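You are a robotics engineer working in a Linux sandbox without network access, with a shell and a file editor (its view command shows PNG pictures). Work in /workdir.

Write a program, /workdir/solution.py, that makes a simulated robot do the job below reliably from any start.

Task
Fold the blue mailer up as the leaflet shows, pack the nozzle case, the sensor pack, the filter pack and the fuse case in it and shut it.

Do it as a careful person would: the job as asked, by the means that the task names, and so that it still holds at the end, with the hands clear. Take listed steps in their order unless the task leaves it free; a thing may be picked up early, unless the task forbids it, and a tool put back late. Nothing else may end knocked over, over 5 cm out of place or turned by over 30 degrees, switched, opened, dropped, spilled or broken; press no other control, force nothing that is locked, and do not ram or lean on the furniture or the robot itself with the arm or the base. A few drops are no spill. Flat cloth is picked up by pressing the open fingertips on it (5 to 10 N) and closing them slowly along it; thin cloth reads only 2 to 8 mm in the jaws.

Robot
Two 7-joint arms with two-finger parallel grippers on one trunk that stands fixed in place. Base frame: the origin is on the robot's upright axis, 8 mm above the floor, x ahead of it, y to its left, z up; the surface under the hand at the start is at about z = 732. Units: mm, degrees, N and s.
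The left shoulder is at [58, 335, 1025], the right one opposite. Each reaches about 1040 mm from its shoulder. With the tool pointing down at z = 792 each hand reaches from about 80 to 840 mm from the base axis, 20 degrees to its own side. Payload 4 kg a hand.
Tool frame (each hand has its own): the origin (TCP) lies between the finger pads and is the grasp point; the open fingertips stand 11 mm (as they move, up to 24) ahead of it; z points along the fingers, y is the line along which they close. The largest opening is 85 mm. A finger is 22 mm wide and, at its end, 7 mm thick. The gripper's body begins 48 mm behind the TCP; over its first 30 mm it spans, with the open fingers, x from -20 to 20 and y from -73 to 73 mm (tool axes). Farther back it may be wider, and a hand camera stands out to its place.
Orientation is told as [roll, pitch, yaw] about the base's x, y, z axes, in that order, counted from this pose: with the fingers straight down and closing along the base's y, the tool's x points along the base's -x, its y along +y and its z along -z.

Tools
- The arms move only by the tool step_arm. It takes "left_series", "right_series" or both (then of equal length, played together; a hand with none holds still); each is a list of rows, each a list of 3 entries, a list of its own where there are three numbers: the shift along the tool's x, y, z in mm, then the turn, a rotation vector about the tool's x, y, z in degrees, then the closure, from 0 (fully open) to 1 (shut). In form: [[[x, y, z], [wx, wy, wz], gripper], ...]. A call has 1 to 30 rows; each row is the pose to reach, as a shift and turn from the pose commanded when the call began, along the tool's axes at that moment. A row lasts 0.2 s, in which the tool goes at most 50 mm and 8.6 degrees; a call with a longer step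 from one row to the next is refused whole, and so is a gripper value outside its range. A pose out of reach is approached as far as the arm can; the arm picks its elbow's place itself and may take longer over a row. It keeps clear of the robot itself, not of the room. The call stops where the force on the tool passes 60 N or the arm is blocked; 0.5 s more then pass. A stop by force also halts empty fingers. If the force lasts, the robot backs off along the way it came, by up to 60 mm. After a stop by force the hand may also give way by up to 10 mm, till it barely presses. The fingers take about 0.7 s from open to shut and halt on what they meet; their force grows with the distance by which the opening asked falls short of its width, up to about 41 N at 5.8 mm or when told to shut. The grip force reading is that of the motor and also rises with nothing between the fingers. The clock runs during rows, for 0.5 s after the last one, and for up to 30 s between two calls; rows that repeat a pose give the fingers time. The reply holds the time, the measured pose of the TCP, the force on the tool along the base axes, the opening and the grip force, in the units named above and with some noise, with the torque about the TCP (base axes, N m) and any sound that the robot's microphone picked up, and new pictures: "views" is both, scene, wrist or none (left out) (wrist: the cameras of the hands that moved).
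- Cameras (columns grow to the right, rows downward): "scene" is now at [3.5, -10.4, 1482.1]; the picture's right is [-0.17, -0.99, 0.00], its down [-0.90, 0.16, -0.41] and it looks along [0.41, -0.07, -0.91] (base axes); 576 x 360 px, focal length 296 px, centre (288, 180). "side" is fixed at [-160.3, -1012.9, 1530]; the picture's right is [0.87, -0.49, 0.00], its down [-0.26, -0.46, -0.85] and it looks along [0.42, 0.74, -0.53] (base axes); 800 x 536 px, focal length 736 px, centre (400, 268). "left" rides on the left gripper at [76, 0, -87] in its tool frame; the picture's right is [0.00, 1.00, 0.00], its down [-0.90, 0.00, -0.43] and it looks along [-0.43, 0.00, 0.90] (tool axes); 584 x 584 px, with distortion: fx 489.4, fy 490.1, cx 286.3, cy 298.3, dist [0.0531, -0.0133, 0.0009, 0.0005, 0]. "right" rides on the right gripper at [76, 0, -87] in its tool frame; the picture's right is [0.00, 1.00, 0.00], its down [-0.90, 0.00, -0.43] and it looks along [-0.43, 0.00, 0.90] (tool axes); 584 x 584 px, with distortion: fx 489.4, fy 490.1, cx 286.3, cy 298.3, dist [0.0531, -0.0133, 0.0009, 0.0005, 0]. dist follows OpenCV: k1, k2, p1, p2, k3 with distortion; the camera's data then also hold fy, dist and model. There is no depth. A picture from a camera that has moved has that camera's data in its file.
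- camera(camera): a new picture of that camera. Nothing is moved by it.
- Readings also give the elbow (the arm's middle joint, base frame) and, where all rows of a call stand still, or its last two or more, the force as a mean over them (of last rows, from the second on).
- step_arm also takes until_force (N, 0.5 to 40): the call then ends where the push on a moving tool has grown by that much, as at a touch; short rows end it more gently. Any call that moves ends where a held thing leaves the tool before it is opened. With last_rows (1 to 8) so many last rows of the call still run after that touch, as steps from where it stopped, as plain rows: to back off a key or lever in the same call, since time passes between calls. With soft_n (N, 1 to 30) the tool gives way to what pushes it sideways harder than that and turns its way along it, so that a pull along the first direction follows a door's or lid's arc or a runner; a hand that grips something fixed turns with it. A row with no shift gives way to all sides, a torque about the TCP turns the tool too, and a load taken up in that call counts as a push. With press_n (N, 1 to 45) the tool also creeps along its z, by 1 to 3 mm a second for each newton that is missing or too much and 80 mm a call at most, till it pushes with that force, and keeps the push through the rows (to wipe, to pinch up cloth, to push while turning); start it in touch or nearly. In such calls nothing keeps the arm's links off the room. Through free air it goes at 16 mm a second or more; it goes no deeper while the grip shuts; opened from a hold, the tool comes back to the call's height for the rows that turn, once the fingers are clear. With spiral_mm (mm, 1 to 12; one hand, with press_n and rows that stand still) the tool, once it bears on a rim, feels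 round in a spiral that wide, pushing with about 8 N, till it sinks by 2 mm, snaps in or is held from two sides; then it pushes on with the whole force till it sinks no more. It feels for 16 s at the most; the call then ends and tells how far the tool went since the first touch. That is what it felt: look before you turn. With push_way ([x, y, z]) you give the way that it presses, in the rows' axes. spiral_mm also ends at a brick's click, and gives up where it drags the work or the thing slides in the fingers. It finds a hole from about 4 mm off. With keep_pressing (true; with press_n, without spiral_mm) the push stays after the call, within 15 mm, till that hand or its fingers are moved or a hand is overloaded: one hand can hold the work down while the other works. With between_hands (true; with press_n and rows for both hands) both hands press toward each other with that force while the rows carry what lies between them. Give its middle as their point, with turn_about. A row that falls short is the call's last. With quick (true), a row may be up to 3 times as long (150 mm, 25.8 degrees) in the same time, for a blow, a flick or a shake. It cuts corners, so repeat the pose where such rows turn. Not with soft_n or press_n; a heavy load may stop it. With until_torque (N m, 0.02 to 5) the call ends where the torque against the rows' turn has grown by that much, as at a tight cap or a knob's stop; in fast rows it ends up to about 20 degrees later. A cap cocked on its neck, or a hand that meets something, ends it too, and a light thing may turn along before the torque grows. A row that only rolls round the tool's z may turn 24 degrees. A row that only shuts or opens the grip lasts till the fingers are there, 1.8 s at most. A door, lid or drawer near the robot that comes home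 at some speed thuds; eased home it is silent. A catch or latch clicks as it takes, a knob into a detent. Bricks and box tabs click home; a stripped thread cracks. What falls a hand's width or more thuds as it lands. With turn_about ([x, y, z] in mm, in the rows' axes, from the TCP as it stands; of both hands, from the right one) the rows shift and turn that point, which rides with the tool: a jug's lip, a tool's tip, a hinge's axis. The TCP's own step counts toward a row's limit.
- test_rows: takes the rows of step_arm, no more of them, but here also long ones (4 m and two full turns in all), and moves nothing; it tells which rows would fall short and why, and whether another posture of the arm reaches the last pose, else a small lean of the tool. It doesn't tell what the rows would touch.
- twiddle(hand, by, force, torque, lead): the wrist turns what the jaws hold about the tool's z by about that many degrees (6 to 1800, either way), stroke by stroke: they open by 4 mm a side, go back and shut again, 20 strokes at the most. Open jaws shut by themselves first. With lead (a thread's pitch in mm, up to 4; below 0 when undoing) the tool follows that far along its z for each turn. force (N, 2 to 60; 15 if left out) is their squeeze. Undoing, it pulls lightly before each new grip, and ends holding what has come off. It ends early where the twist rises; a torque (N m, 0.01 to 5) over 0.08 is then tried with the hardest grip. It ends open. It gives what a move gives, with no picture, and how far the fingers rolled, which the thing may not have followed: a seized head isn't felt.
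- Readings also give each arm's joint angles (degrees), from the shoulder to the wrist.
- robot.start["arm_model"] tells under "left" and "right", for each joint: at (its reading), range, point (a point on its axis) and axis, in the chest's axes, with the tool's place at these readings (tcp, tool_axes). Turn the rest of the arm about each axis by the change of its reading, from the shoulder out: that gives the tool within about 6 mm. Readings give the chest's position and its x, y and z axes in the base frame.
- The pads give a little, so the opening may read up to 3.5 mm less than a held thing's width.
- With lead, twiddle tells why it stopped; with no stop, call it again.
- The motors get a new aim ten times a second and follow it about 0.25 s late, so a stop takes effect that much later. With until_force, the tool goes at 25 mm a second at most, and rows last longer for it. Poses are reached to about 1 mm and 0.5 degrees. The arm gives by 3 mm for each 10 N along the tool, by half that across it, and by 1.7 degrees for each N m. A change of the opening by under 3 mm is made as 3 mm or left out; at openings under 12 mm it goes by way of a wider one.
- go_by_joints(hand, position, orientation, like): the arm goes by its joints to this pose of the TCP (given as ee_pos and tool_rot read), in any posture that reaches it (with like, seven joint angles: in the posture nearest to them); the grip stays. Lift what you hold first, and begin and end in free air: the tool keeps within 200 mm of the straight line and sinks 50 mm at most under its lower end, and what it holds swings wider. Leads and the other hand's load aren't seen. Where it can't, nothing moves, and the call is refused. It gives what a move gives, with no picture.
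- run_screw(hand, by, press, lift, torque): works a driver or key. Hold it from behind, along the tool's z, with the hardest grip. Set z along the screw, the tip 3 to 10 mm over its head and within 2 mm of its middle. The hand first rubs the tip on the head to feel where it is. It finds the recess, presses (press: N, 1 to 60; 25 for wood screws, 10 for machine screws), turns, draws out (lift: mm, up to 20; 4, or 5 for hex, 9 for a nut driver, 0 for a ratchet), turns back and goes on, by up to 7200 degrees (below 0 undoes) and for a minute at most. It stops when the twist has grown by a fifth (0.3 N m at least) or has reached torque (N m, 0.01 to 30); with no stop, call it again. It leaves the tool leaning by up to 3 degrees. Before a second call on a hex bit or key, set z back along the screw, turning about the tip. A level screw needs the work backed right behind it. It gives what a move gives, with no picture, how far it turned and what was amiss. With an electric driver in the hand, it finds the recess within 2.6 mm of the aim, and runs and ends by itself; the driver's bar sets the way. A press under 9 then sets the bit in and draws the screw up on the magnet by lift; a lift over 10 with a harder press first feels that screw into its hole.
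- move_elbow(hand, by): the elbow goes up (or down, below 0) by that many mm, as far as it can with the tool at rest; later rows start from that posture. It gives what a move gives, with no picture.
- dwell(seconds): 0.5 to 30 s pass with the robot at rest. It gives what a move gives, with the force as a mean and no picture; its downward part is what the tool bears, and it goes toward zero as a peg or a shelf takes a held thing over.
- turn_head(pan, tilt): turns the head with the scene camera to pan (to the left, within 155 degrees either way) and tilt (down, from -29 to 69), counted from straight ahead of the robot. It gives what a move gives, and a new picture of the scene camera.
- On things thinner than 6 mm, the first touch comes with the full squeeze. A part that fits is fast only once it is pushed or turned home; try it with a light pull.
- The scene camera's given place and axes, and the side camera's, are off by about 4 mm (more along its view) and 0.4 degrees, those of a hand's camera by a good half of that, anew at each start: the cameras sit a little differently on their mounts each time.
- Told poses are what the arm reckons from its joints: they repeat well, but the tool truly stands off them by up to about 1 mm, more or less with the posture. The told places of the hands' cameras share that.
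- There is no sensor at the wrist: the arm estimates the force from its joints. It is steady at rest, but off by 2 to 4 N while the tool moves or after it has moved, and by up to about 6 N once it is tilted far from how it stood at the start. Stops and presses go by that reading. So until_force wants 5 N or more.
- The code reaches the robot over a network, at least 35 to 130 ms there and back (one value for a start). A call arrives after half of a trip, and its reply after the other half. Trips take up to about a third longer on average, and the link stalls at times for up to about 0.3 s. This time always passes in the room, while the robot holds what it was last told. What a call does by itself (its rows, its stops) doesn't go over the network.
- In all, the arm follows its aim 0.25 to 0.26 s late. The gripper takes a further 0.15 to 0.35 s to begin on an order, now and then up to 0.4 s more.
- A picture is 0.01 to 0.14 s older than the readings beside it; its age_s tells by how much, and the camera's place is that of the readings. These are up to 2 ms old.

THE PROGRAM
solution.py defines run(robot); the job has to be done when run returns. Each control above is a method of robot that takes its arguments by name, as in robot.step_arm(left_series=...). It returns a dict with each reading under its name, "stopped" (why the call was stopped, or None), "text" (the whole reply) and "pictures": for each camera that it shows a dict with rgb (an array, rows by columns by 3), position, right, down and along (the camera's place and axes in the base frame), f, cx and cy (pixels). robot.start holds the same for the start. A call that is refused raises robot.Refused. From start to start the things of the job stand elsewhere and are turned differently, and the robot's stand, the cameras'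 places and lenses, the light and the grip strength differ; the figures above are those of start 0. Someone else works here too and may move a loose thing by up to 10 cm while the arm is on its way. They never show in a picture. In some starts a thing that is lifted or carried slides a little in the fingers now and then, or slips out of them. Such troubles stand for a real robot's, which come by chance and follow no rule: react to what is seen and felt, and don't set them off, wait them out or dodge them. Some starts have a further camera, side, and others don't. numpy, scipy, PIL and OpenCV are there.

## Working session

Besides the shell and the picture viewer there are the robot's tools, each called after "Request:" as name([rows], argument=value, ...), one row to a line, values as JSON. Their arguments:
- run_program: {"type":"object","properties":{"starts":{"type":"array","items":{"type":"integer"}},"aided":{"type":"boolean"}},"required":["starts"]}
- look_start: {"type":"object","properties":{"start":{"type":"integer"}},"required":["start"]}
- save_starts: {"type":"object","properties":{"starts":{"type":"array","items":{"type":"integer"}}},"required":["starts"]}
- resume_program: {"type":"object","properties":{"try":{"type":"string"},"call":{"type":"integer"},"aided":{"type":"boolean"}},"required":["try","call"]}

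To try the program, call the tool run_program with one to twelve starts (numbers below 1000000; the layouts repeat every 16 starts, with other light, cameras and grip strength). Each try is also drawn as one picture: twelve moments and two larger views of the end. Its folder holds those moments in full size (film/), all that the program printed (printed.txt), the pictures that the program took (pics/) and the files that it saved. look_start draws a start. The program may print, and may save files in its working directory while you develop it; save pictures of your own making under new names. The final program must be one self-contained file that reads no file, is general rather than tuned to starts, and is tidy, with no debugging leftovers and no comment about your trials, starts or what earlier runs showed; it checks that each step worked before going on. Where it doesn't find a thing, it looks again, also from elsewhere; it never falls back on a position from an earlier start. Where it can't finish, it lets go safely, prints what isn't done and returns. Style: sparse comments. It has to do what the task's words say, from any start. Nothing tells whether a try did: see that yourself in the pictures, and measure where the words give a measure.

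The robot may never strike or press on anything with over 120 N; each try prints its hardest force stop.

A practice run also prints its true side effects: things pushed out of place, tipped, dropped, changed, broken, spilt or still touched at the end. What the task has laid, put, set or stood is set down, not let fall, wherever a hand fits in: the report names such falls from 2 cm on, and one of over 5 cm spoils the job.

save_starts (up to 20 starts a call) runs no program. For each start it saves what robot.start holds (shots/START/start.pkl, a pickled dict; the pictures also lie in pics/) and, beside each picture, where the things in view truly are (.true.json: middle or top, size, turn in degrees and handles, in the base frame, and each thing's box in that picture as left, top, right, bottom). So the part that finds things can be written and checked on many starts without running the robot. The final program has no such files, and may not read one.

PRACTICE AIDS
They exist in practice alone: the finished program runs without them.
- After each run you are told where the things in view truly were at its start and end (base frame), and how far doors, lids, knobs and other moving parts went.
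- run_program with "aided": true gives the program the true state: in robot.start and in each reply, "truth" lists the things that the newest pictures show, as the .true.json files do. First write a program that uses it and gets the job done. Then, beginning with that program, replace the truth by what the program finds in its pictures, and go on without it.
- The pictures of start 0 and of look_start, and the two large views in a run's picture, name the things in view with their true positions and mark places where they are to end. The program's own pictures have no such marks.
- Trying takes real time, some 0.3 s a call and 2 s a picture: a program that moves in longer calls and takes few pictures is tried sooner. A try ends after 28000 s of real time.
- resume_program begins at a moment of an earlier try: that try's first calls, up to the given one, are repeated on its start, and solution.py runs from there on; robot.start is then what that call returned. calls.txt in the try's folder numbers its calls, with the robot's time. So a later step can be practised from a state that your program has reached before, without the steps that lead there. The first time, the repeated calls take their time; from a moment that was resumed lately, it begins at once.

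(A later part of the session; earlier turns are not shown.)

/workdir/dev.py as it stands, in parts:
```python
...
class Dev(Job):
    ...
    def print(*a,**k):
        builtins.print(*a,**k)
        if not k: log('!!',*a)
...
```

View /workdir/v/end_135.png

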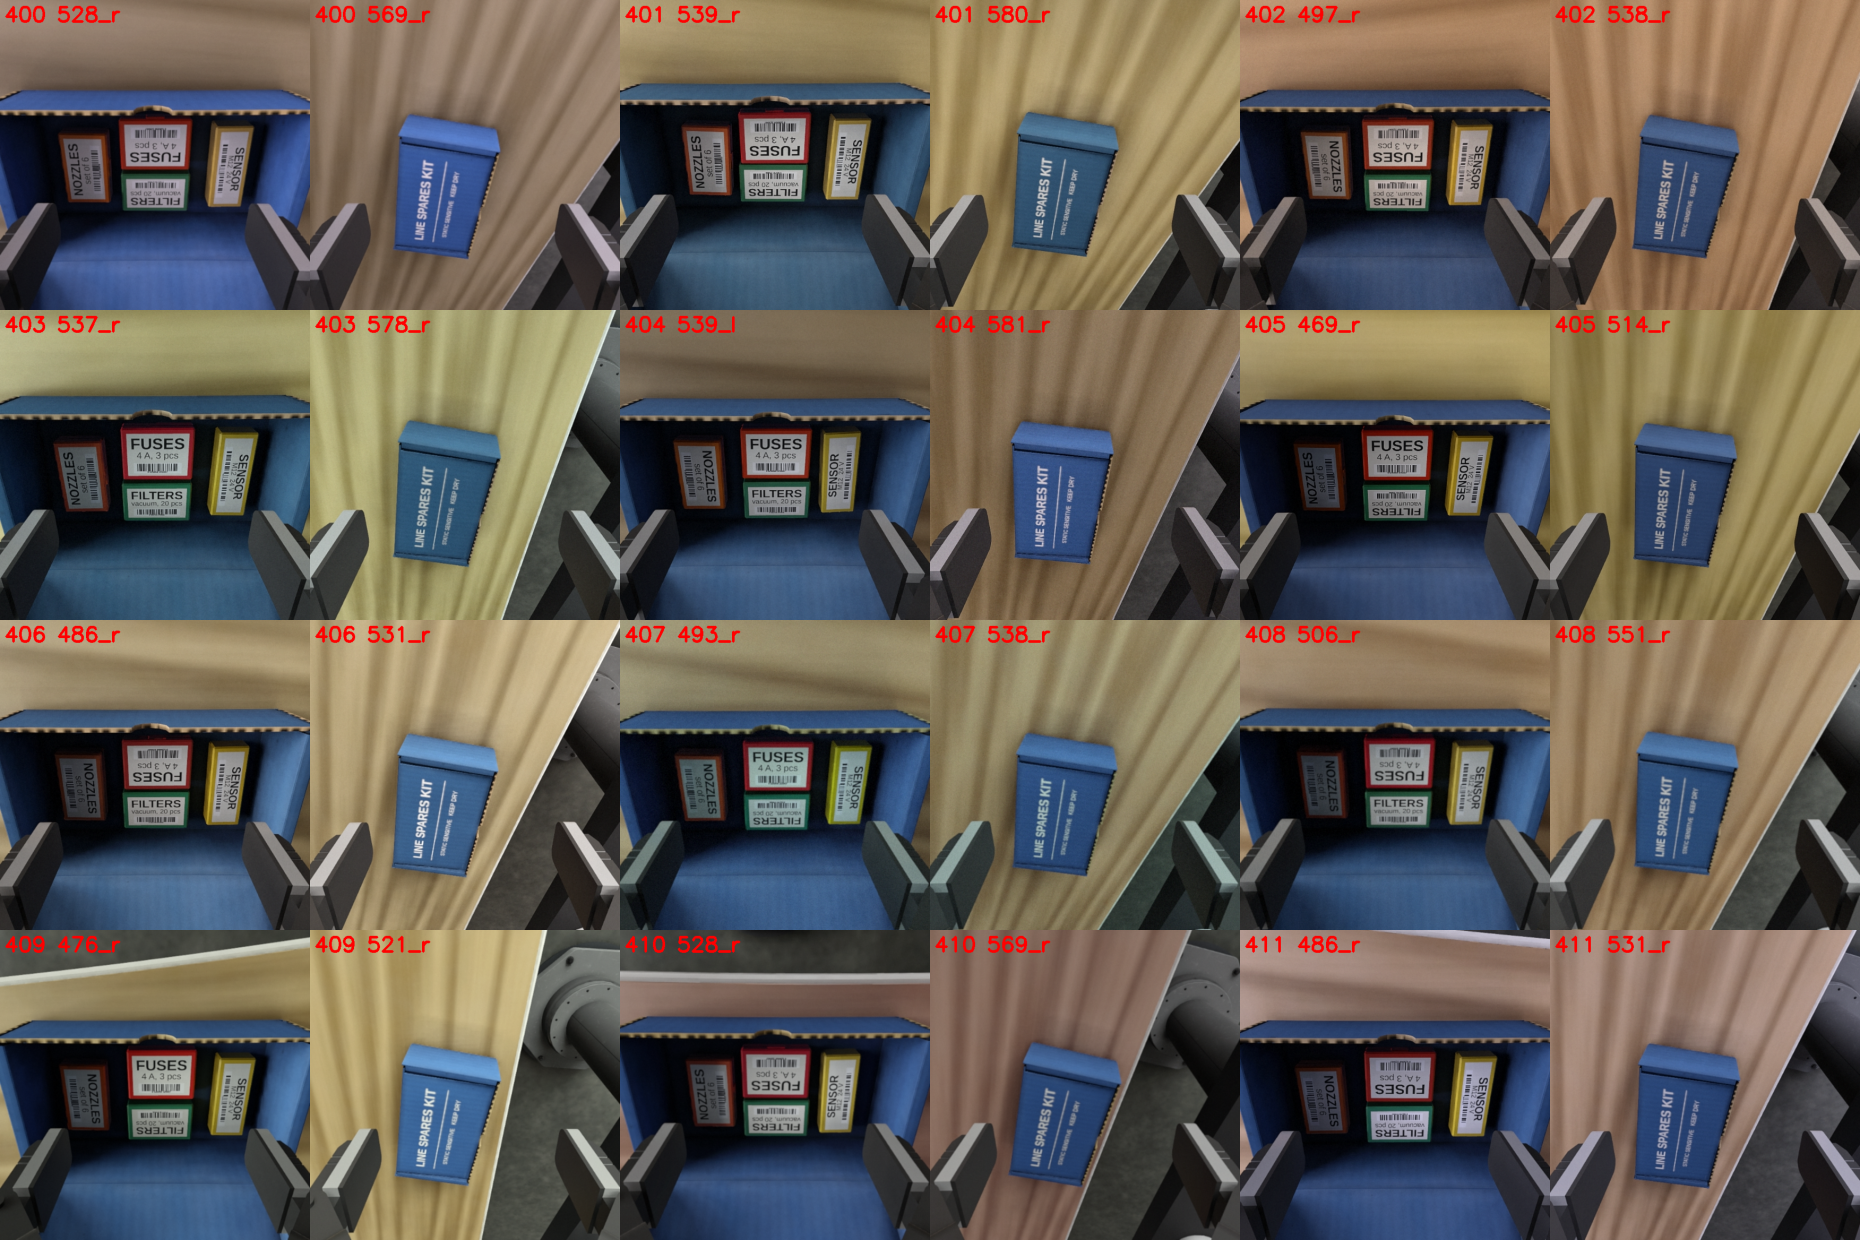

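```bash
cd /workdir && cat runs/135_start401/printed.txt; sed -n '380,553p' runs/135_start401/calls.txt | awk '{printf "%s:%s:%s%s ", $1,$2,substr($4,1,1), ($5?"*"$5$6$7$8:"")}'; echo; cat p7_packing.py
```

```text
Setback: stopped in row 9 (left hand): the held thing left the tool; the commanded pose is now the measured one
Setback: stopped in row 3 (right hand): the force on the tool passed its limit at 60 N (the readings are from after the stop); the commanded pose is now the measured one
Setback: stopped in row 16 (right hand): the held thing left the tool; the commanded pose is now the measured one
The mailer is folded, packed and shut.
380:591.2:s 381:591.2:c 382:593.0:s 383:597.9:s 384:599.0:s 385:599.9:s 386:600.1:c 387:600.2:c 388:600.3:c 389:602.5:s 390:609.0:s 391:610.6:s 392:610.7:c 393:610.9:c 394:611.0:c 395:614.0:s 396:614.1:c 397:615.8:s 398:615.8:c 399:616.8:s 400:618.1:s 401:620.0:s 402:622.0:s 403:624.2:s 404:624.2:c 405:625.2:s 406:625.2:c 407:626.4:s 408:626.5:c 409:627.4:s 410:628.8:s 411:630.3:s 412:630.3:c 413:630.4:c 414:630.5:c 415:637.2:s 416:639.6:s 417:639.6:c 418:639.7:c 419:639.8:c 420:641.8:s 421:642.7:s 422:645.1:s 423:646.7:s 424:647.6:s 425:647.7:c 426:647.8:c 427:647.8:c 428:650.1:s 429:656.7:s 430:658.2:s 431:658.3:c 432:658.4:c 433:658.4:c 434:661.8:s 435:661.8:c 436:663.1:s 437:663.2:c 438:664.1:s 439:665.5:s 440:666.9:s 441:669.1:s 442:671.2:s 443:671.3:c 444:672.4:s 445:672.5:c 446:673.8:s 447:673.8:c 448:674.8:s 449:676.2:s 450:677.5:s 451:677.6:c 452:677.7:c 453:677.8:c 454:681.5:s 455:683.1:s 456:685.8:s 457:691.4:s 458:691.5:c 459:691.5:c 460:691.6:c 461:694.8:s 462:694.9:c 463:698.0:s 464:698.1:c 465:699.0:s 466:700.4:s 467:701.7:s 468:701.8:c 469:701.9:c 470:702.0:c 471:707.2:s 472:707.3:c 473:707.4:c 474:707.5:c 475:709.5:s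 476:710.5:s 477:712.8:s 478:714.2:s 479:715.1:s 480:715.2:c 481:715.3:c 482:715.4:c 483:717.8:s 484:724.3:s 485:725.9:s 486:726.0:c 487:726.0:c 488:726.1:c 489:733.2:s 490:734.9:s 491:735.9:s 492:735.9:c 493:736.0:c 494:736.1:c 495:737.7:s 496:737.8:c 497:739.7:s 498:741.7:s 499:742.4:s 500:742.5:c 501:742.6:c 502:742.6:c 503:745.3:s 504:751.8:s 505:753.4:s 506:755.1:s 507:757.1:s 508:758.1:s 509:759.1:s 510:759.1:c 511:759.2:c 512:759.3:c 513:766.6:s 514:768.1:s 515:768.9:s 516:768.9:c 517:769.0:c 518:769.1:c 519:770.2:s 520:770.4:c 521:770.5:c 522:770.6:c 523:772.1:s 524:772.1:c 525:773.3:s 526:775.2:s 527:776.0:s 528:776.0:c 529:776.1:c 530:776.2:c 531:778.5:s 532:782.1:s 533:783.1:s 534:784.0:s 535:786.0:s 536:790.0:s 537:792.5:d 538:794.5:s 539:794.5:c 540:794.6:c 541:794.7:c 542:796.8:s 543:798.7:s 544:799.5:s 545:800.4:s 546:801.2:s 547:805.8:d 548:806.9:s 549:808.5:s 550:810.0:s 551:810.1:c 552:810.2:c 553:810.2:c 


class Packing(Lid):
    """Fills the box, and takes out again what has fallen into it."""

    def footprint(self, name):
        return np.array([self.frame.local(corner)[:2] for corner in self.packs[name].corners()])

    def look_inside(self, hand, name):
        """Looks into the box, and tells whether this pack lies in it."""
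        self.travel(hand, self.frame.put(OVERLOOK))
        self.move(hand, [OVERLOOK] * 2)
        self.look()
        seen = self.packs_in(self.views[hand], self.packed | {name})
        self.packs.update(seen)
        if name not in self.packed | seen.keys():
            fallen = fallen_pack(self.views[hand], self.state, name, [self.packs[other] for other in self.packed])
            if not fallen:
                return False
            self.packs[name] = fallen
        return over_base(self.state, self.packs[name])

    def rake(self, hand, start, end):
        """Draws a pack along inside the held box, under fingertips that follow it down as it settles."""
        start, other = np.clip(start, (-75, -33), (75, 25)), OTHER[hand]
        touch = Pose([*start, 54], grip_axes(-90, 0, -8), 0)
        self.hold_box(other)
        self.move(hand, [touch.raised(30)] * 4 + [touch])
        way = [self.frame.put(touch.moved(vec(*(end - start), 0) * max(t, 0))) for t in np.linspace(-1, 1, 30)]
        self.last = self.robot.step_arm(**{hand + '_series': [self.row(hand, pose) for pose in way]}, press_n=7,
                                        push_way=(-way[0].R[2]).tolist())
        self.aim[hand] = self.measured(hand, 0)
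        self.move(hand, [self.at(hand).raised(70)], 100)
        self.settle(hand)
        self.release_box(other)
        self.travel(other, self.station(other))

    def shove(self, hand, name, way):
        """Pushes a pack off the one that it leans on, if the fingers fit behind it."""
        corners = self.footprint(name)
        behind = way * (min(way * corners[:, 0]) - 12)
        start, end = (Pose([x, corners[:, 1].mean(), 24], grip_axes(-90, -0.29 * x), 0)
                      for x in (behind, behind + 30 * way))
        if clearance(self.frame.put(start), self.obstacles(but=name)) > 1:
            self.move(hand, [start.raised(60)] * 4)
            self.move(hand, [start, end, end.raised(60)], 60)

    def fish_out(self, name):
        """Works a fallen pack onto the free part of the floor, grips it above its neighbours and sets it aside."""
        hand, free = self.hand_for(name), np.clip(SPOTS[name][0], (-30, -20), (0, -5))
        for i in range(5):
            if not self.look_inside(hand, name):
                return
            middle, width = self.footprint(name).mean(0), np.ptp(self.footprint(name)[:, 0])
            if i == 4 or (np.abs(middle - free) < (6, 12)).all():
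                break
            if i == 1:
                self.shove(hand, name, np.sign(free - middle)[0])
            else:
                self.rake(hand, middle, free)
        jaws = Pose([*middle, 13.5], OVERLOOK.R, min(width + 8, 85))
        self.move(hand, [jaws.raised(65)] * 3)
        self.move(hand, [jaws], 40)
        if self.frame.get(self.measured(hand)).tip[2] > jaws.tip[2] + 3:
            raise Setback(f'there is no room for the fingers round the {name}')
        for w in np.arange(jaws.w - 6, 8, -3.2):
            self.move(hand, [jaws.opened(w)] * 2)
            if self.holds(hand):
                self.carrier = hand
                return self.set_aside(name, self.aim[hand])
        raise Setback(f'the fingers have missed the {name} in the box')

    def pick(self, name):
        if len(self.locked) == 2 and over_base(self.state, self.packs[name], 40):
            self.fish_out(name)
        return super().pick(name)

    def spread_packs(self, hand):
        """Parts the two end packs with the backs of the fingers, to leave room for those in the middle."""
        middle = Pose([*BOX_MIDDLE, 9], OVERLOOK.R, 0)
        self.travel(hand, self.frame.put(OVERLOOK))
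        self.approach(hand, middle.raised(70))
        self.move(hand, [middle.raised(70)] * 3 + [middle])
        self.move(hand, [middle.opened(w) for w in (20, 30, 38, 46, 52, 58, 58, 58, 58, 45, 45)]
                  + [middle.opened(45).raised(70)])

    def slide(self, hand, name):
        """How far a held pack sits off the middle of the pads, as its label tells."""
        jaws = self.measured(hand)
        seen = labelled_packs(self.views[hand], self.state, jaws.tip[2] - GRIP_HEIGHT - 1)
        return min([(doubt, (pack.origin - jaws.tip) @ jaws.R[:, 0]) for doubt, found, pack in seen
                    if found == name and np.linalg.norm(pack.origin - jaws.tip) < 22], default=(0, 0))[1]

    def pick_squarely(self, name):
        """Grips a pack as it is to go into the box, setting it down elsewhere first if it lies awkwardly."""
        for _ in range(3):
            hand, grip = self.pick(name)
            if -grip.R[2, 2] > cosd(2) and abs(grip.w - self.packs[name].size[1 - SPOTS[name][1]]) < 5:
                return hand, grip
            self.set_aside(name, grip)
        raise Setback(f'the {name} cannot be gripped squarely')

    def lower_in(self, name, hand, width):
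        """Carries the held pack over the side wall and down to its spot."""
        x, y = SPOTS[name][0]

        def through(*points):
            return [self.frame.put(Pose(point, OVERLOOK.R, width)) for point in points]

        self.look_again()
        short = min(y, CLEAR_OF_LID)
        self.carry(name, self.way_out(hand) + self.lane(hand, x) + through((x, short, HIGH_LANE)), 200)
        self.look_again()
        slide, z = self.slide(hand, name), CARD + GRIP_HEIGHT + 0.3
        self.carry(name, through((x, short + slide, HIGH_LANE), (x, short + slide, HIGH_LANE - 40),
                                 (x, y + slide, z + 22), (x, y + slide, z + 8)), 100)
        self.carry(name, through((x, y + slide, z)), 25)
        if self.frame.get(self.measured(hand)).tip[2] > z + 12:
            raise Setback(f'something lies under the {name}')

    def put_in(self, name):
        (x, y), lengthwise = SPOTS[name]
        hand, grip = self.pick_squarely(name)
        try:
            self.lower_in(name, hand, grip.w)
            self.packed.add(name)
        except Setback:
            if self.carrier:
                self.set_aside(name, grip)
            # A pack that has slipped out just above its spot lies where it should.
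            if np.linalg.norm(self.at(hand).tip - (x, y, 0)) > 40:
                raise
        self.carrier, free = None, self.at(hand).opened(grip.w + 8)
        above = free.moved(vec(0, min(CLEAR_OF_LID - y, 0), HIGH_LANE - free.tip[2]))
        self.move(hand, [free] * 4 + [free.raised(max(31 - free.tip[2], 0)), above], 100)
        yaw = self.state['yaw'] + 90 * (not lengthwise)
        self.packs[name] = Pack(self.frame.at(x, y, CARD / 2), yaw, self.packs[name].size)
        if self.packed | {name} == {other for other in SPOTS if not SPOTS[other][1]}:
            self.spread_packs(hand)
        if self.look_inside(hand, name):
            self.packed.add(name)
        self.move(hand, [Pose([160 * SIDE[hand], -40, 200], OVERLOOK.R, 85)])

    def lies_well(self, name):
        """Whether a pack is in the box and leaves room for the other packs, the wings and the flap."""
        corners, spot = self.footprint(name), vec(*SPOTS[name][0])
        inwards = (spot - corners.mean(0)) @ np.sign(spot - BOX_MIDDLE)
        leaves_room = inwards < 8 or self.packed == PACKS.keys()
        return leaves_room and (corners > (-85, -48)).all() and (corners < (85, 58)).all()

    def missing(self, last):
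        names = list(PACKS)
        return [name for name in names[:names.index(last) + 1] if name not in self.packed]

    def pack(self, name):
        if missing := self.missing(name):
            self.put_in(missing[0])

    def is_packed(self, name):
        self.inspect()
        self.packed = set(filter(self.lies_well, self.packed))
        return not self.missing(name)

    def under_wing(self, hand, name):
        """Whether this side's wing would come down on a pack."""
        room = 85 - 48 * sind(np.clip(self.state[hand + ' wing'] - 90, 4, 12))
        return max(SIDE[hand] * self.footprint(name)[:, 0]) > room

    def draw_inwards(self, hand, name):
        for _ in range(3):
            if not (self.look_inside(hand, name) and self.under_wing(hand, name)):
                break
            middle = self.footprint(name).mean(0)
            self.rake(hand, middle, middle - (9 * SIDE[hand], 0))
        self.travel(hand, self.station(hand))

    def shut(self):
        for hand, name in itertools.product(HANDS, PACKS):
            if self.state['lid'] < -15 and self.under_wing(hand, name):
                self.draw_inwards(hand, name)
        super().shut()
```

View /workdir/runs/135_start401/film.png

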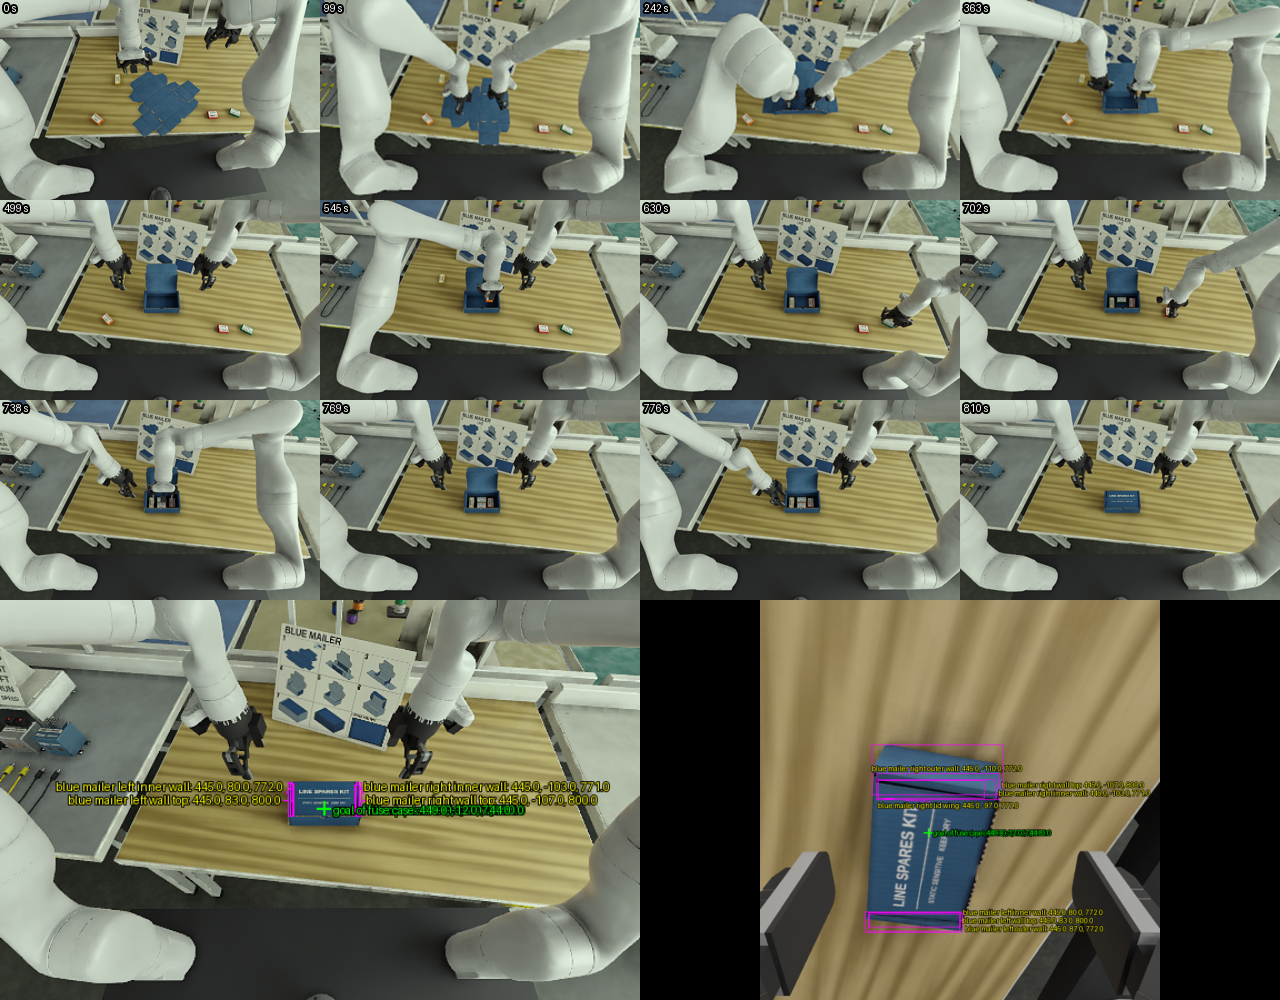

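```bash
cd /workdir && python3 - <<'E'
import difflib
def seq(s):
    L=[l.split() for l in open(f'runs/135_start{s}/calls.txt')]
    return ''.join(l[3][0] for l in L if len(l)>3),[float(l[1]) for l in L if len(l)>3]
a,ta=seq(411); b,tb=seq(401)
for op,i1,i2,j1,j2 in difflib.SequenceMatcher(None,a,b,autojunk=False).get_opcodes():
    if op!='equal': print(op,j1+1,j2,tb[j1],a[i1:i2],'->',b[j1:j2])
E
sed -n 120,177p p1_arms.py; cat p6_lid.py | sed -n 1,95p
```

```text
delete 19 18 37.6 s -> 
delete 42 41 62.2 csscccscscsssssc -> 
delete 68 67 90.7 s -> 
delete 74 73 94.7 ssssssscccsscs -> 
insert 99 117 133.0  -> ssscccscsscccssssss
delete 269 268 426.3 s -> 
insert 364 365 570.3  -> cs
insert 371 371 580.9  -> s
insert 389 454 602.5  -> ssscccscscssssscscscssscccsscccssssscccssscccscscssssscscscssscccs
insert 490 493 734.9  -> sscc
delete 505 504 753.4 ccc -> 
delete 515 514 768.9 sccc -> 
    def __init__(self, robot):
        self.robot, self.last, self.clicks, self.carrier = robot, robot.start, 0, None
        self.aim = {hand: self.measured(hand) for hand in HANDS}

    def measured(self, hand, w=None):
        R = Rotation.from_euler('xyz', self.last[hand + '_tool_rot'], degrees=True).as_matrix() @ DOWN
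        w = np.clip(self.last[hand + '_grip_width'], 0, 85) if w is None else w
        return Pose(np.array(self.last[hand + '_ee_pos']) + tip_ahead(w) * R[:, 2], R, w)

    def load(self, hand):
        return self.last[hand + '_wrist_force'][2]

    def wait(self, seconds):
        self.last = self.robot.dwell(seconds=seconds)

    def settle(self, hand):
        """In free air a hand stands where it was told to, which tells its aim after a stop."""
        there = self.measured(hand, self.aim[hand].w)
        if np.linalg.norm(there.tip - self.aim[hand].tip) > 2.5 or np.abs(there.R - self.aim[hand].R).max() > 0.02:
            self.aim[hand] = there

    def row(self, hand, pose):
        aim = self.aim[hand]
        return [(aim.R.T @ (pose.tcp - aim.tcp)).tolist(),
                Rotation.from_matrix(aim.R.T @ pose.R).as_rotvec(degrees=True).tolist(),
                float(np.clip(1 - pose.w / 85, 0, 1))]

    def play(self, paths):
        for i in range(0, len(next(iter(paths.values()))), 30):
            part = {hand: path[i:i + 30] for hand, path in paths.items()}
            self.last = self.robot.step_arm(**{hand + '_series': [self.row(hand, pose) for pose in path]
                                               for hand, path in part.items()})
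            self.clicks += self.last['text'].count('click')
            self.aim.update({hand: path[-1] for hand, path in part.items()})
            stopped = self.last['stopped']
            if stopped or 'short by' in self.last['text']:
                self.aim.update({hand: self.measured(hand, self.aim[hand].w) for hand in (HANDS if stopped else part)})
                # Card that the fingers only pressed on also counts as a held thing.
                let_go = re.search(r'row (\d+).*left the tool', self.last['text'])
                if let_go and not self.carrier:
                    return self.go({hand: path[i + int(let_go[1]):] or path[-1:] for hand, path in paths.items()})
                miss = max(np.linalg.norm(self.aim[hand].tip - path[-1].tip) for hand, path in part.items())
                if stopped or miss > 8:
                    raise Setback(stopped or 'a pose is out of reach')

    def go(self, ways, speed=200):
        """Takes one or both hands through lists of poses, in step with each other."""
        ways = {hand: [self.aim[hand]] + way for hand, way in ways.items()}
        paths = {hand: [] for hand in ways}
        for k in range(1, max(map(len, ways.values()))):
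            legs = {hand: (way[min(k, len(way)) - 1], way[min(k, len(way) - 1)]) for hand, way in ways.items()}
            rows = int(np.ceil(max(max(np.linalg.norm(b.tip - a.tip) / min(36, speed * 0.2),
                                       np.linalg.norm(b.tcp - a.tcp) / 42,
                                       np.linalg.norm(b.angles(hand) - a.angles(hand)) / 7.5, 1)
                                   for hand, (a, b) in legs.items()) - 1e-6))
            for hand, (a, b) in legs.items():
                paths[hand] += [a.towards(b, (i + 1) / rows, hand) for i in range(rows)]
        self.play(paths)


LID = Crease([0, 56.5, 58.5], Z, -Y)
LID_DEPTH = 109.3
OPEN_LID = range(-40, 21, 5)
OVER_FLAP = Pose([110, 70, 300], grip_axes(0, 12), 85)


def lid_grip(x, lid, height, w=0, lean=0):
    """Jaws astride the lid, this far up from its crease, with the camera on the outer side."""
    return Pose(LID.point + x * X + height * LID.along(lid), turn(X, lid) @ grip_axes(180 * (x < 0), lean), w)


def flap_grip(lid, flap, w, height=124):
    """Jaws astride the bent flap. The wrist leans outwards, which keeps the elbow away from the head."""
    return lid_grip(42, lid, height, w, 26).turned(LID.point + LID_DEPTH * LID.along(lid), X, flap)


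def wing_push(side, lid, angle, lean=15):
    give = np.interp(angle, [0, 40, 110, 150], [0, 5, 5, 0]) * LID.along(lid + 90)
    crease = Crease(LID.point + 87 * side * X + 64 * LID.along(lid) + give, X * side, LID.along(lid + 90))
    R = turn(X, -12) @ grip_axes(90, side * np.interp(angle, [0, 90], [25, lean]),
                                 -np.interp(angle, [0, 90, 150], [0, 5, 12]))
    return Pose(crease.point + np.interp(angle, [0, 60], [33, 36]) * crease.along(angle)
                + np.interp(angle, [0, 45, 90], [12.5, 10, 7]) * crease.behind(angle), R, 0)


def lid_push(lid, inset, lean, w):
    """Jaws astride the flap's crease, the far fingertip on the lid this far from it."""
    R = turn(X, lean) @ grip_axes(0)
    return Pose(LID.face(lid, LID_DEPTH - inset) - w / 2 * LID.behind(lean), R, w)


class Lid(Sides):
    """Bends the wings and the flap and shuts the lid."""

    def lid_slope(self):
        return self.state['lid'] + self.state['back'] - 90

    def push_wing(self, hand, fold, lean):
        side = SIDE[hand]
        push = partial(wing_push, side, self.lid_slope(), lean=lean)
        self.move(hand, [push(-25).moved(vec(90 * side, 10, 100)), push(-25).moved(50 * side * X), push(-25)])
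        self.move(hand, [push(a) for a in range(-20, fold + 1, 15)], 80)
        self.wait(3)
        self.move(hand, [push(a) for a in range(fold - 10, 44, -15)] + [push(45).moved(vec(70 * side, 0, 100))])
        self.state[hand + ' wing'] = 88

    def bend_wing(self, hand):
        side, other, lid = SIDE[hand], OTHER[hand], self.lid_slope()
        grip, to_lid = lid_grip(-22 * side, -12, 98), LID.along(lid) - LID.along(-12)
        astride, half, grip = grip.moved(160 * to_lid).opened(55), grip.moved(115 * to_lid), grip.moved(70 * to_lid)
        above = Pose(astride.tip + 85 * LID.along(-12), turn(X, 12) @ grip.R, 55)
        self.move(hand, [wing_push(side, lid, -25).moved(vec(90 * side, 10, 100))])
        self.approach(other, above)
        self.move(other, [astride, half.opened(30), grip.opened(10), grip, grip, grip])
        if not self.holds(other):
            raise Setback('the fingers have missed the lid')
        self.look({'lid': range(-36, -7, 4), 'flap': (0, 10)})
        self.push_wing(hand, 160, 15)
        self.move(other, [grip.opened(20)] * 3 + [half.opened(55), above])

    def wing_is_bent(self, hand):
        self.inspect({'lid': OPEN_LID}, *({side + ' wing': range(0, 111, 5)} for side in (hand, OTHER[hand])))
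        return self.state[hand + ' wing'] > 88

    def hold_box(self, hand):
        """Presses on a side wall, coming in from outside so as to pass the wing."""
        side = SIDE[hand]
        R = grip_axes(90 - 90 * side, 25 * side)
        self.hold(hand, Pose(vec(99.5 * side, -5, 60) + 4 * R[:, 0], R, 60), 35, 35 * side)

    def release_box(self, hand):
        free = self.frame.get(self.measured(hand))
        self.move(hand, [free.raised(3), free.moved(vec(35 * SIDE[hand], 0, 70))], 100)

    def bend_flap(self):
        """Also swings the lid well back, so that it stays clear of the hands that pack."""
        self.hold_box('left')
        lid, flap = self.lid_slope(), self.state['flap']
        first = np.clip(-15 - lid, flap - 15, flap + 15)
        grip = flap_grip(lid, first, 0)
        astride = grip.opened(50).moved(41 * (LID.along(lid + flap) - LID.along(lid + first)))
        self.move('right', [astride.moved(30 * X + 60 * LID.along(lid + first)), astride, grip.opened(15)] + [grip] * 4)
        if not self.holds('right'):
            raise Setback('the fingers have missed the flap')
        self.move('right', [flap_grip(*angles, 0) for angles in np.linspace((lid, first), (-62, 96), 16)])
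        self.wait(2)
        self.move('right', [flap_grip(*stop) for stop in np.linspace((-58, 90, 5), (-30, 50, 25), 7)]
                  + [flap_grip(-28, 47, 40), flap_grip(-28, 47, 40, 190)])
        self.state['flap'] = 50
        self.release_box('left')

    def flap_is_bent(self):
        self.stand_by()
```

```bash
cd /workdir && sed -n '30,175p' runs/135_start401/calls.txt | awk '{printf "%s:%s%s ", $1,$2,substr($4,1,1)}'; echo; echo; sed -n '320,380p' runs/135_start401/calls.txt | awk '{printf "%s:%s%s ", $1,$2,substr($4,1,1)}'; ls runs/135_start401
```

```text
30:47.1c 31:47.2c 32:47.2c 33:50.3s 34:50.4c 35:52.0s 36:52.0c 37:52.9s 38:54.2s 39:55.6s 40:57.9s 41:59.5s 42:62.2s 43:65.1s 44:65.2c 45:65.3c 46:65.3c 47:67.8s 48:68.5s 49:68.6c 50:69.4s 51:70.3s 52:74.1s 53:75.0s 54:75.7s 55:77.8s 56:77.9c 57:78.0c 58:78.0c 59:80.4s 60:81.1s 61:81.2c 62:82.1s 63:83.1s 64:87.1s 65:88.0s 66:88.7s 67:90.6s 68:90.7c 69:90.8c 70:90.9c 71:93.1s 72:93.8s 73:93.9c 74:94.7s 75:95.6s 76:97.8s 77:98.7s 78:99.4s 79:101.4s 80:101.4c 81:101.5c 82:101.6c 83:103.9s 84:103.9c 85:105.1s 86:106.5s 87:107.3s 88:107.3c 89:107.4c 90:107.5c 91:109.2s 92:110.2s 93:111.2s 94:116.0s 95:117.2s 96:123.7s 97:124.5s 98:130.0d 99:133.0s 100:134.1s 101:136.2s 102:136.3c 103:136.5c 104:136.7c 105:138.7s 106:138.8c 107:140.1s 108:141.5s 109:141.5c 110:141.6c 111:141.7c 112:143.4s 113:144.4s 114:145.3s 115:151.3s 116:153.1s 117:154.2s 118:157.0s 119:159.8s 120:161.2s 121:161.2c 122:161.3c 123:161.4c 124:163.7s 125:163.8c 126:165.8s 127:167.1s 128:167.9s 129:167.9c 130:168.0c 131:168.1c 132:169.8s 133:170.8s 134:171.8s 135:177.9s 136:180.5s 137:186.4s 138:188.3s 139:192.3s 140:197.9d 141:201.1s 142:202.2s 143:204.8s 144:204.8c 145:204.9c 146:205.0c 147:208.2s 148:208.2c 149:213.6s 150:218.4s 151:220.7s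 152:223.2s 153:223.3c 154:223.4c 155:223.4c 156:226.2s 157:226.3c 158:227.5s 159:228.9s 160:229.6s 161:229.7c 162:229.8c 163:229.8c 164:232.8s 165:238.2s 166:241.8d 167:245.7s 168:248.7s 169:252.1s 170:255.6d 171:258.4s 172:260.3s 173:262.9s 174:262.9c 175:263.0c 

320:519.9s 321:521.6s 322:524.0s 323:525.6s 324:525.7c 325:525.8c 326:525.8c 327:527.6s 328:527.7c 329:527.8c 330:527.9c 331:534.6s 332:534.7c 333:536.3s 334:536.4c 335:537.4s 336:538.7s 337:540.1s 338:540.1c 339:540.2c 340:540.3c 341:544.6s 342:544.7c 343:544.7c 344:544.8c 345:546.6s 346:547.6s 347:550.5s 348:552.0s 349:553.0s 350:553.1c 351:553.1c 352:553.2c 353:555.6s 354:562.2s 355:563.9s 356:563.9c 357:564.0c 358:564.1c 359:567.3s 360:567.4c 361:568.5s 362:568.5c 363:570.3s 364:570.3c 365:571.3s 366:572.6s 367:574.0s 368:574.0c 369:574.1c 370:574.2c 371:580.9s 372:582.3s 373:582.3c 374:582.4c 375:582.5c 376:584.3s 377:585.2s 378:588.1s 379:589.7s 380:591.2s calls.txt
film
film.png
pics
printed.txt
solution.py
```

```bash
cd /workdir && cat > solution.py <<'E'
def run(robot):
    print('\n'.join(l for l in robot.start['text'].split('\n') if not l.startswith(('chest','head')) and 'torque' not in l and 'grasp' not in l))
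E
```

```text
(no output)
```

Request:
resume_program(try="135_start401", call=116)

```text
start 401: the program ran to its end; ended at 153 s after 0 calls; force stops 0; side effects: spares mailer is still touched; picture: runs/136_start401/film.png
truly, at the start (base frame, mm): blue mailer middle [376.0, -106.0, 743.0], turned -56.0 degrees; nozzle case middle [346.0, 289.0, 749.0], turned -134.0 degrees; blue mailer inside top [380.0, -104.0, 744.0], turned -56.0 degrees; sensor pack middle [596.0, 182.0, 750.0], turned -180.0 degrees; filter pack middle [285.0, -460.0, 749.0], turned 57.0 degrees; fuse case middle [288.0, -335.0, 749.0], turned 86.0 degrees; blue mailer left lid wing middle [457.0, 78.0, 743.0], turned to 0.0 degrees (shut 90.0, open 0.0); blue mailer lid middle [516.0, -12.0, 743.0], turned to -0.0 degrees (shut 90.0, open 0.0); blue mailer left back ear middle [379.0, 40.0, 743.0], turned to 0.0 degrees (shut 90.0, open 0.0); blue mailer back wall middle [447.0, -58.0, 743.0], turned to -0.0 degrees (shut 90.0, open 0.0); blue mailer tuck flap middle [582.0, 33.0, 743.0], turned to -0.0 degrees (shut 90.0, open 0.0); blue mailer left outer wall middle [305.0, -1.0, 743.0], turned to -0.0 degrees (shut 90.0, open 0.0); blue mailer right inner wall middle [483.0, -264.0, 743.0], turned to 0.0 degrees (shut 90.0, open 0.0); blue mailer left wall top middle [288.0, 26.0, 743.0], turned to 0.0 degrees (shut 90.0, open 0.0); blue mailer right wall top middle [465.0, -238.0, 743.0], turned to 0.0 degrees (shut 90.0, open 0.0); blue mailer right lid wing middle [577.0, -101.0, 743.0], turned to 0.0 degrees (shut 90.0, open 0.0)
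truly, at the end (base frame, mm): blue mailer middle [425.0, -55.0, 743.0], turned -3.0 degrees; nozzle case middle [346.0, 289.0, 749.0], turned -134.0 degrees; blue mailer inside top [425.0, -51.0, 744.0], turned -3.0 degrees; sensor pack middle [628.0, 248.0, 750.0], turned -180.0 degrees; filter pack middle [285.0, -460.0, 749.0], turned 57.0 degrees; fuse case middle [288.0, -335.0, 749.0], turned 86.0 degrees; blue mailer front wall middle [421.0, -115.0, 771.0], turned to 84.1 degrees (shut 90.0, open 0.0); blue mailer tuck flap middle [439.0, 192.0, 753.0], turned to 0.7 degrees (shut 90.0, open 0.0); blue mailer back wall middle [430.0, 30.0, 743.0], turned to -0.0 degrees (shut 90.0, open 0.0); blue mailer right outer wall middle [552.0, -63.0, 743.0], turned to 0.0 degrees (shut 90.0, open 0.0); blue mailer right front ear middle [541.0, -125.0, 769.0], turned to -8.5 degrees (shut 90.0, open 0.0); blue mailer lid middle [435.0, 113.0, 747.0], turned to 4.0 degrees (shut 90.0, open 0.0); blue mailer left outer wall middle [298.0, -48.0, 743.0], turned to 0.0 degrees (shut 90.0, open 0.0); blue mailer left front ear middle [302.0, -111.0, 769.0], turned to -8.5 degrees (shut 90.0, open 0.0); blue mailer right back ear middle [549.0, 21.0, 743.0], turned to 0.1 degrees (shut 90.0, open 0.0); blue mailer left back ear middle [310.0, 35.0, 743.0], turned to 0.1 degrees (shut 90.0, open 0.0)
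truly, parts that move: blue mailer left lid wing turns from 90 (shut) to 0 (open) degrees: 0 at the start, 0 to 0.1 on the way, 0.1 at the end; blue mailer lid turns from 90 (shut) to 0 (open) degrees: -0 at the start, -0 to 21.7 on the way, 4 at the end; blue mailer left back ear turns from 90 (shut) to 0 (open) degrees: 0 at the start, 0 to 0.1 on the way, 0.1 at the end; blue mailer back wall turns from 90 (shut) to 0 (open) degrees: -0 at the start, -0 to 11.1 on the way, -0 at the end; blue mailer tuck flap turns from 90 (shut) to 0 (open) degrees: -0 at the start, -0 to 5.6 on the way, 0.7 at the end; blue mailer left outer wall turns from 90 (shut) to 0 (open) degrees: -0 at the start, -0 to 0.1 on the way, 0 at the end; blue mailer right inner wall turns from 90 (shut) to 0 (open) degrees: 0 at the start, 0 to 0 on the way, -0 at the end; blue mailer left wall top turns from 90 (shut) to 0 (open) degrees: 0 at the start, 0 to 0 on the way, -0 at the end
clock: 153.1
left_ee_pos: [442.2, 239.5, 767.9]
left_tool_rot: [0.0, 0.0, -93.6]
left_wrist_force: [0.4, 0.4, 2.0]
left_grip_width: 0.0
left_joint angles: [20.5, 37.4, 10.4, 116.9, -14.1, 26.8, -86.0]
left_elbow: [302.0, 245.1, 1358.2]
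right_ee_pos: [425.1, -68.3, 757.6]
right_tool_rot: [0.0, -21.8, 86.8]
right_wrist_force: [-5.3, -3.5, 33.9]
right_grip_width: 85.6
right_joint angles: [-0.4, 47.3, -32.6, 117.2, 17.8, 11.5, -131.5]
right_elbow: [367.0, -339.0, 1313.0]
left joints allow a turn about the tool's z of: [340.0, -140.0]
```

Request:
resume_program(try="135_start401", call=117)

```text
start 401: the program ran to its end; ended at 154 s after 0 calls; force stops 1, the hardest at 60 N; side effects: spares mailer is still touched; picture: runs/137_start401/film.png
truly, at the start (base frame, mm): blue mailer middle [376.0, -106.0, 743.0], turned -56.0 degrees; nozzle case middle [346.0, 289.0, 749.0], turned -134.0 degrees; blue mailer inside top [380.0, -104.0, 744.0], turned -56.0 degrees; sensor pack middle [596.0, 182.0, 750.0], turned -180.0 degrees; filter pack middle [285.0, -460.0, 749.0], turned 57.0 degrees; fuse case middle [288.0, -335.0, 749.0], turned 86.0 degrees; blue mailer left lid wing middle [457.0, 78.0, 743.0], turned to 0.0 degrees (shut 90.0, open 0.0); blue mailer lid middle [516.0, -12.0, 743.0], turned to -0.0 degrees (shut 90.0, open 0.0); blue mailer left back ear middle [379.0, 40.0, 743.0], turned to 0.0 degrees (shut 90.0, open 0.0); blue mailer back wall middle [447.0, -58.0, 743.0], turned to -0.0 degrees (shut 90.0, open 0.0); blue mailer tuck flap middle [582.0, 33.0, 743.0], turned to -0.0 degrees (shut 90.0, open 0.0); blue mailer left outer wall middle [305.0, -1.0, 743.0], turned to -0.0 degrees (shut 90.0, open 0.0); blue mailer right inner wall middle [483.0, -264.0, 743.0], turned to 0.0 degrees (shut 90.0, open 0.0); blue mailer left wall top middle [288.0, 26.0, 743.0], turned to 0.0 degrees (shut 90.0, open 0.0); blue mailer right wall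 top middle [465.0, -238.0, 743.0], turned to 0.0 degrees (shut 90.0, open 0.0); blue mailer right lid wing middle [577.0, -101.0, 743.0], turned to 0.0 degrees (shut 90.0, open 0.0)
truly, at the end (base frame, mm): blue mailer middle [425.0, -58.0, 743.0], turned -3.0 degrees; nozzle case middle [346.0, 289.0, 749.0], turned -134.0 degrees; blue mailer inside top [425.0, -54.0, 744.0], turned -3.0 degrees; sensor pack middle [628.0, 248.0, 750.0], turned -180.0 degrees; filter pack middle [285.0, -460.0, 749.0], turned 57.0 degrees; fuse case middle [288.0, -335.0, 749.0], turned 86.0 degrees; blue mailer tuck flap middle [438.0, 189.0, 757.0], turned to 0.7 degrees (shut 90.0, open 0.0); blue mailer front wall middle [422.0, -118.0, 771.0], turned to 84.0 degrees (shut 90.0, open 0.0); blue mailer back wall middle [430.0, 27.0, 743.0], turned to -0.0 degrees (shut 90.0, open 0.0); blue mailer lid middle [434.0, 110.0, 748.0], turned to 5.8 degrees (shut 90.0, open 0.0); blue mailer right outer wall middle [552.0, -65.0, 743.0], turned to 0.0 degrees (shut 90.0, open 0.0); blue mailer left outer wall middle [298.0, -52.0, 743.0], turned to 0.0 degrees (shut 90.0, open 0.0); blue mailer left front ear middle [302.0, -115.0, 769.0], turned to -8.5 degrees (shut 90.0, open 0.0); blue mailer right back ear middle [549.0, 19.0, 743.0], turned to 0.1 degrees (shut 90.0, open 0.0); blue mailer left back ear middle [310.0, 32.0, 743.0], turned to 0.1 degrees (shut 90.0, open 0.0); blue mailer right wall top middle [584.0, -67.0, 743.0], turned to -0.0 degrees (shut 90.0, open 0.0)
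truly, parts that move: blue mailer left lid wing turns from 90 (shut) to 0 (open) degrees: 0 at the start, 0 to 0 on the way, 0 at the end; blue mailer lid turns from 90 (shut) to 0 (open) degrees: -0 at the start, -0 to 5.8 on the way, 5.8 at the end; blue mailer left back ear turns from 90 (shut) to 0 (open) degrees: 0 at the start, 0 to 0.1 on the way, 0.1 at the end; blue mailer back wall turns from 90 (shut) to 0 (open) degrees: -0 at the start, -0 to -0 on the way, -0 at the end; blue mailer tuck flap turns from 90 (shut) to 0 (open) degrees: -0 at the start, -0 to 0.7 on the way, 0.7 at the end; blue mailer left outer wall turns from 90 (shut) to 0 (open) degrees: -0 at the start, -0 to -0 on the way, 0 at the end; blue mailer right inner wall turns from 90 (shut) to 0 (open) degrees: 0 at the start, 0 to 0 on the way, 0 at the end; blue mailer left wall top turns from 90 (shut) to 0 (open) degrees: 0 at the start, 0 to 0 on the way, 0 at the end
clock: 154.2
left_ee_pos: [442.7, 231.9, 771.1]
left_tool_rot: [-0.2, -8.1, -93.5]
left_wrist_force: [1.4, 0.2, 0.2]
left_grip_width: 0.0
left_joint angles: [7.8, 37.1, -0.1, 117.2, -18.1, 26.5, -78.1]
left_elbow: [312.0, 301.1, 1361.2]
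right_ee_pos: [425.9, -67.9, 758.4]
right_tool_rot: [0.0, -21.8, 86.8]
right_wrist_force: [0.4, 2.6, 2.9]
right_grip_width: 85.1
right_joint angles: [-0.5, 47.2, -32.6, 117.1, 17.5, 11.7, -131.2]
right_elbow: [366.0, -339.0, 1313.0]
left joints allow a turn about the tool's z of: [340.0, -140.0]
stops so far: 1, the hardest at 60 N
stopped in row 3 (right hand): the force on the tool passed its limit at 60 N (the readings are from after the stop); the commanded pose is now the measured one
```

```bash
cd /workdir && cp keep/solution_135.py solution.py
```

```text
(no output)
```

```bash
cd /workdir && cmp solution.py keep/solution_135.py && echo same
```

```text
same
```

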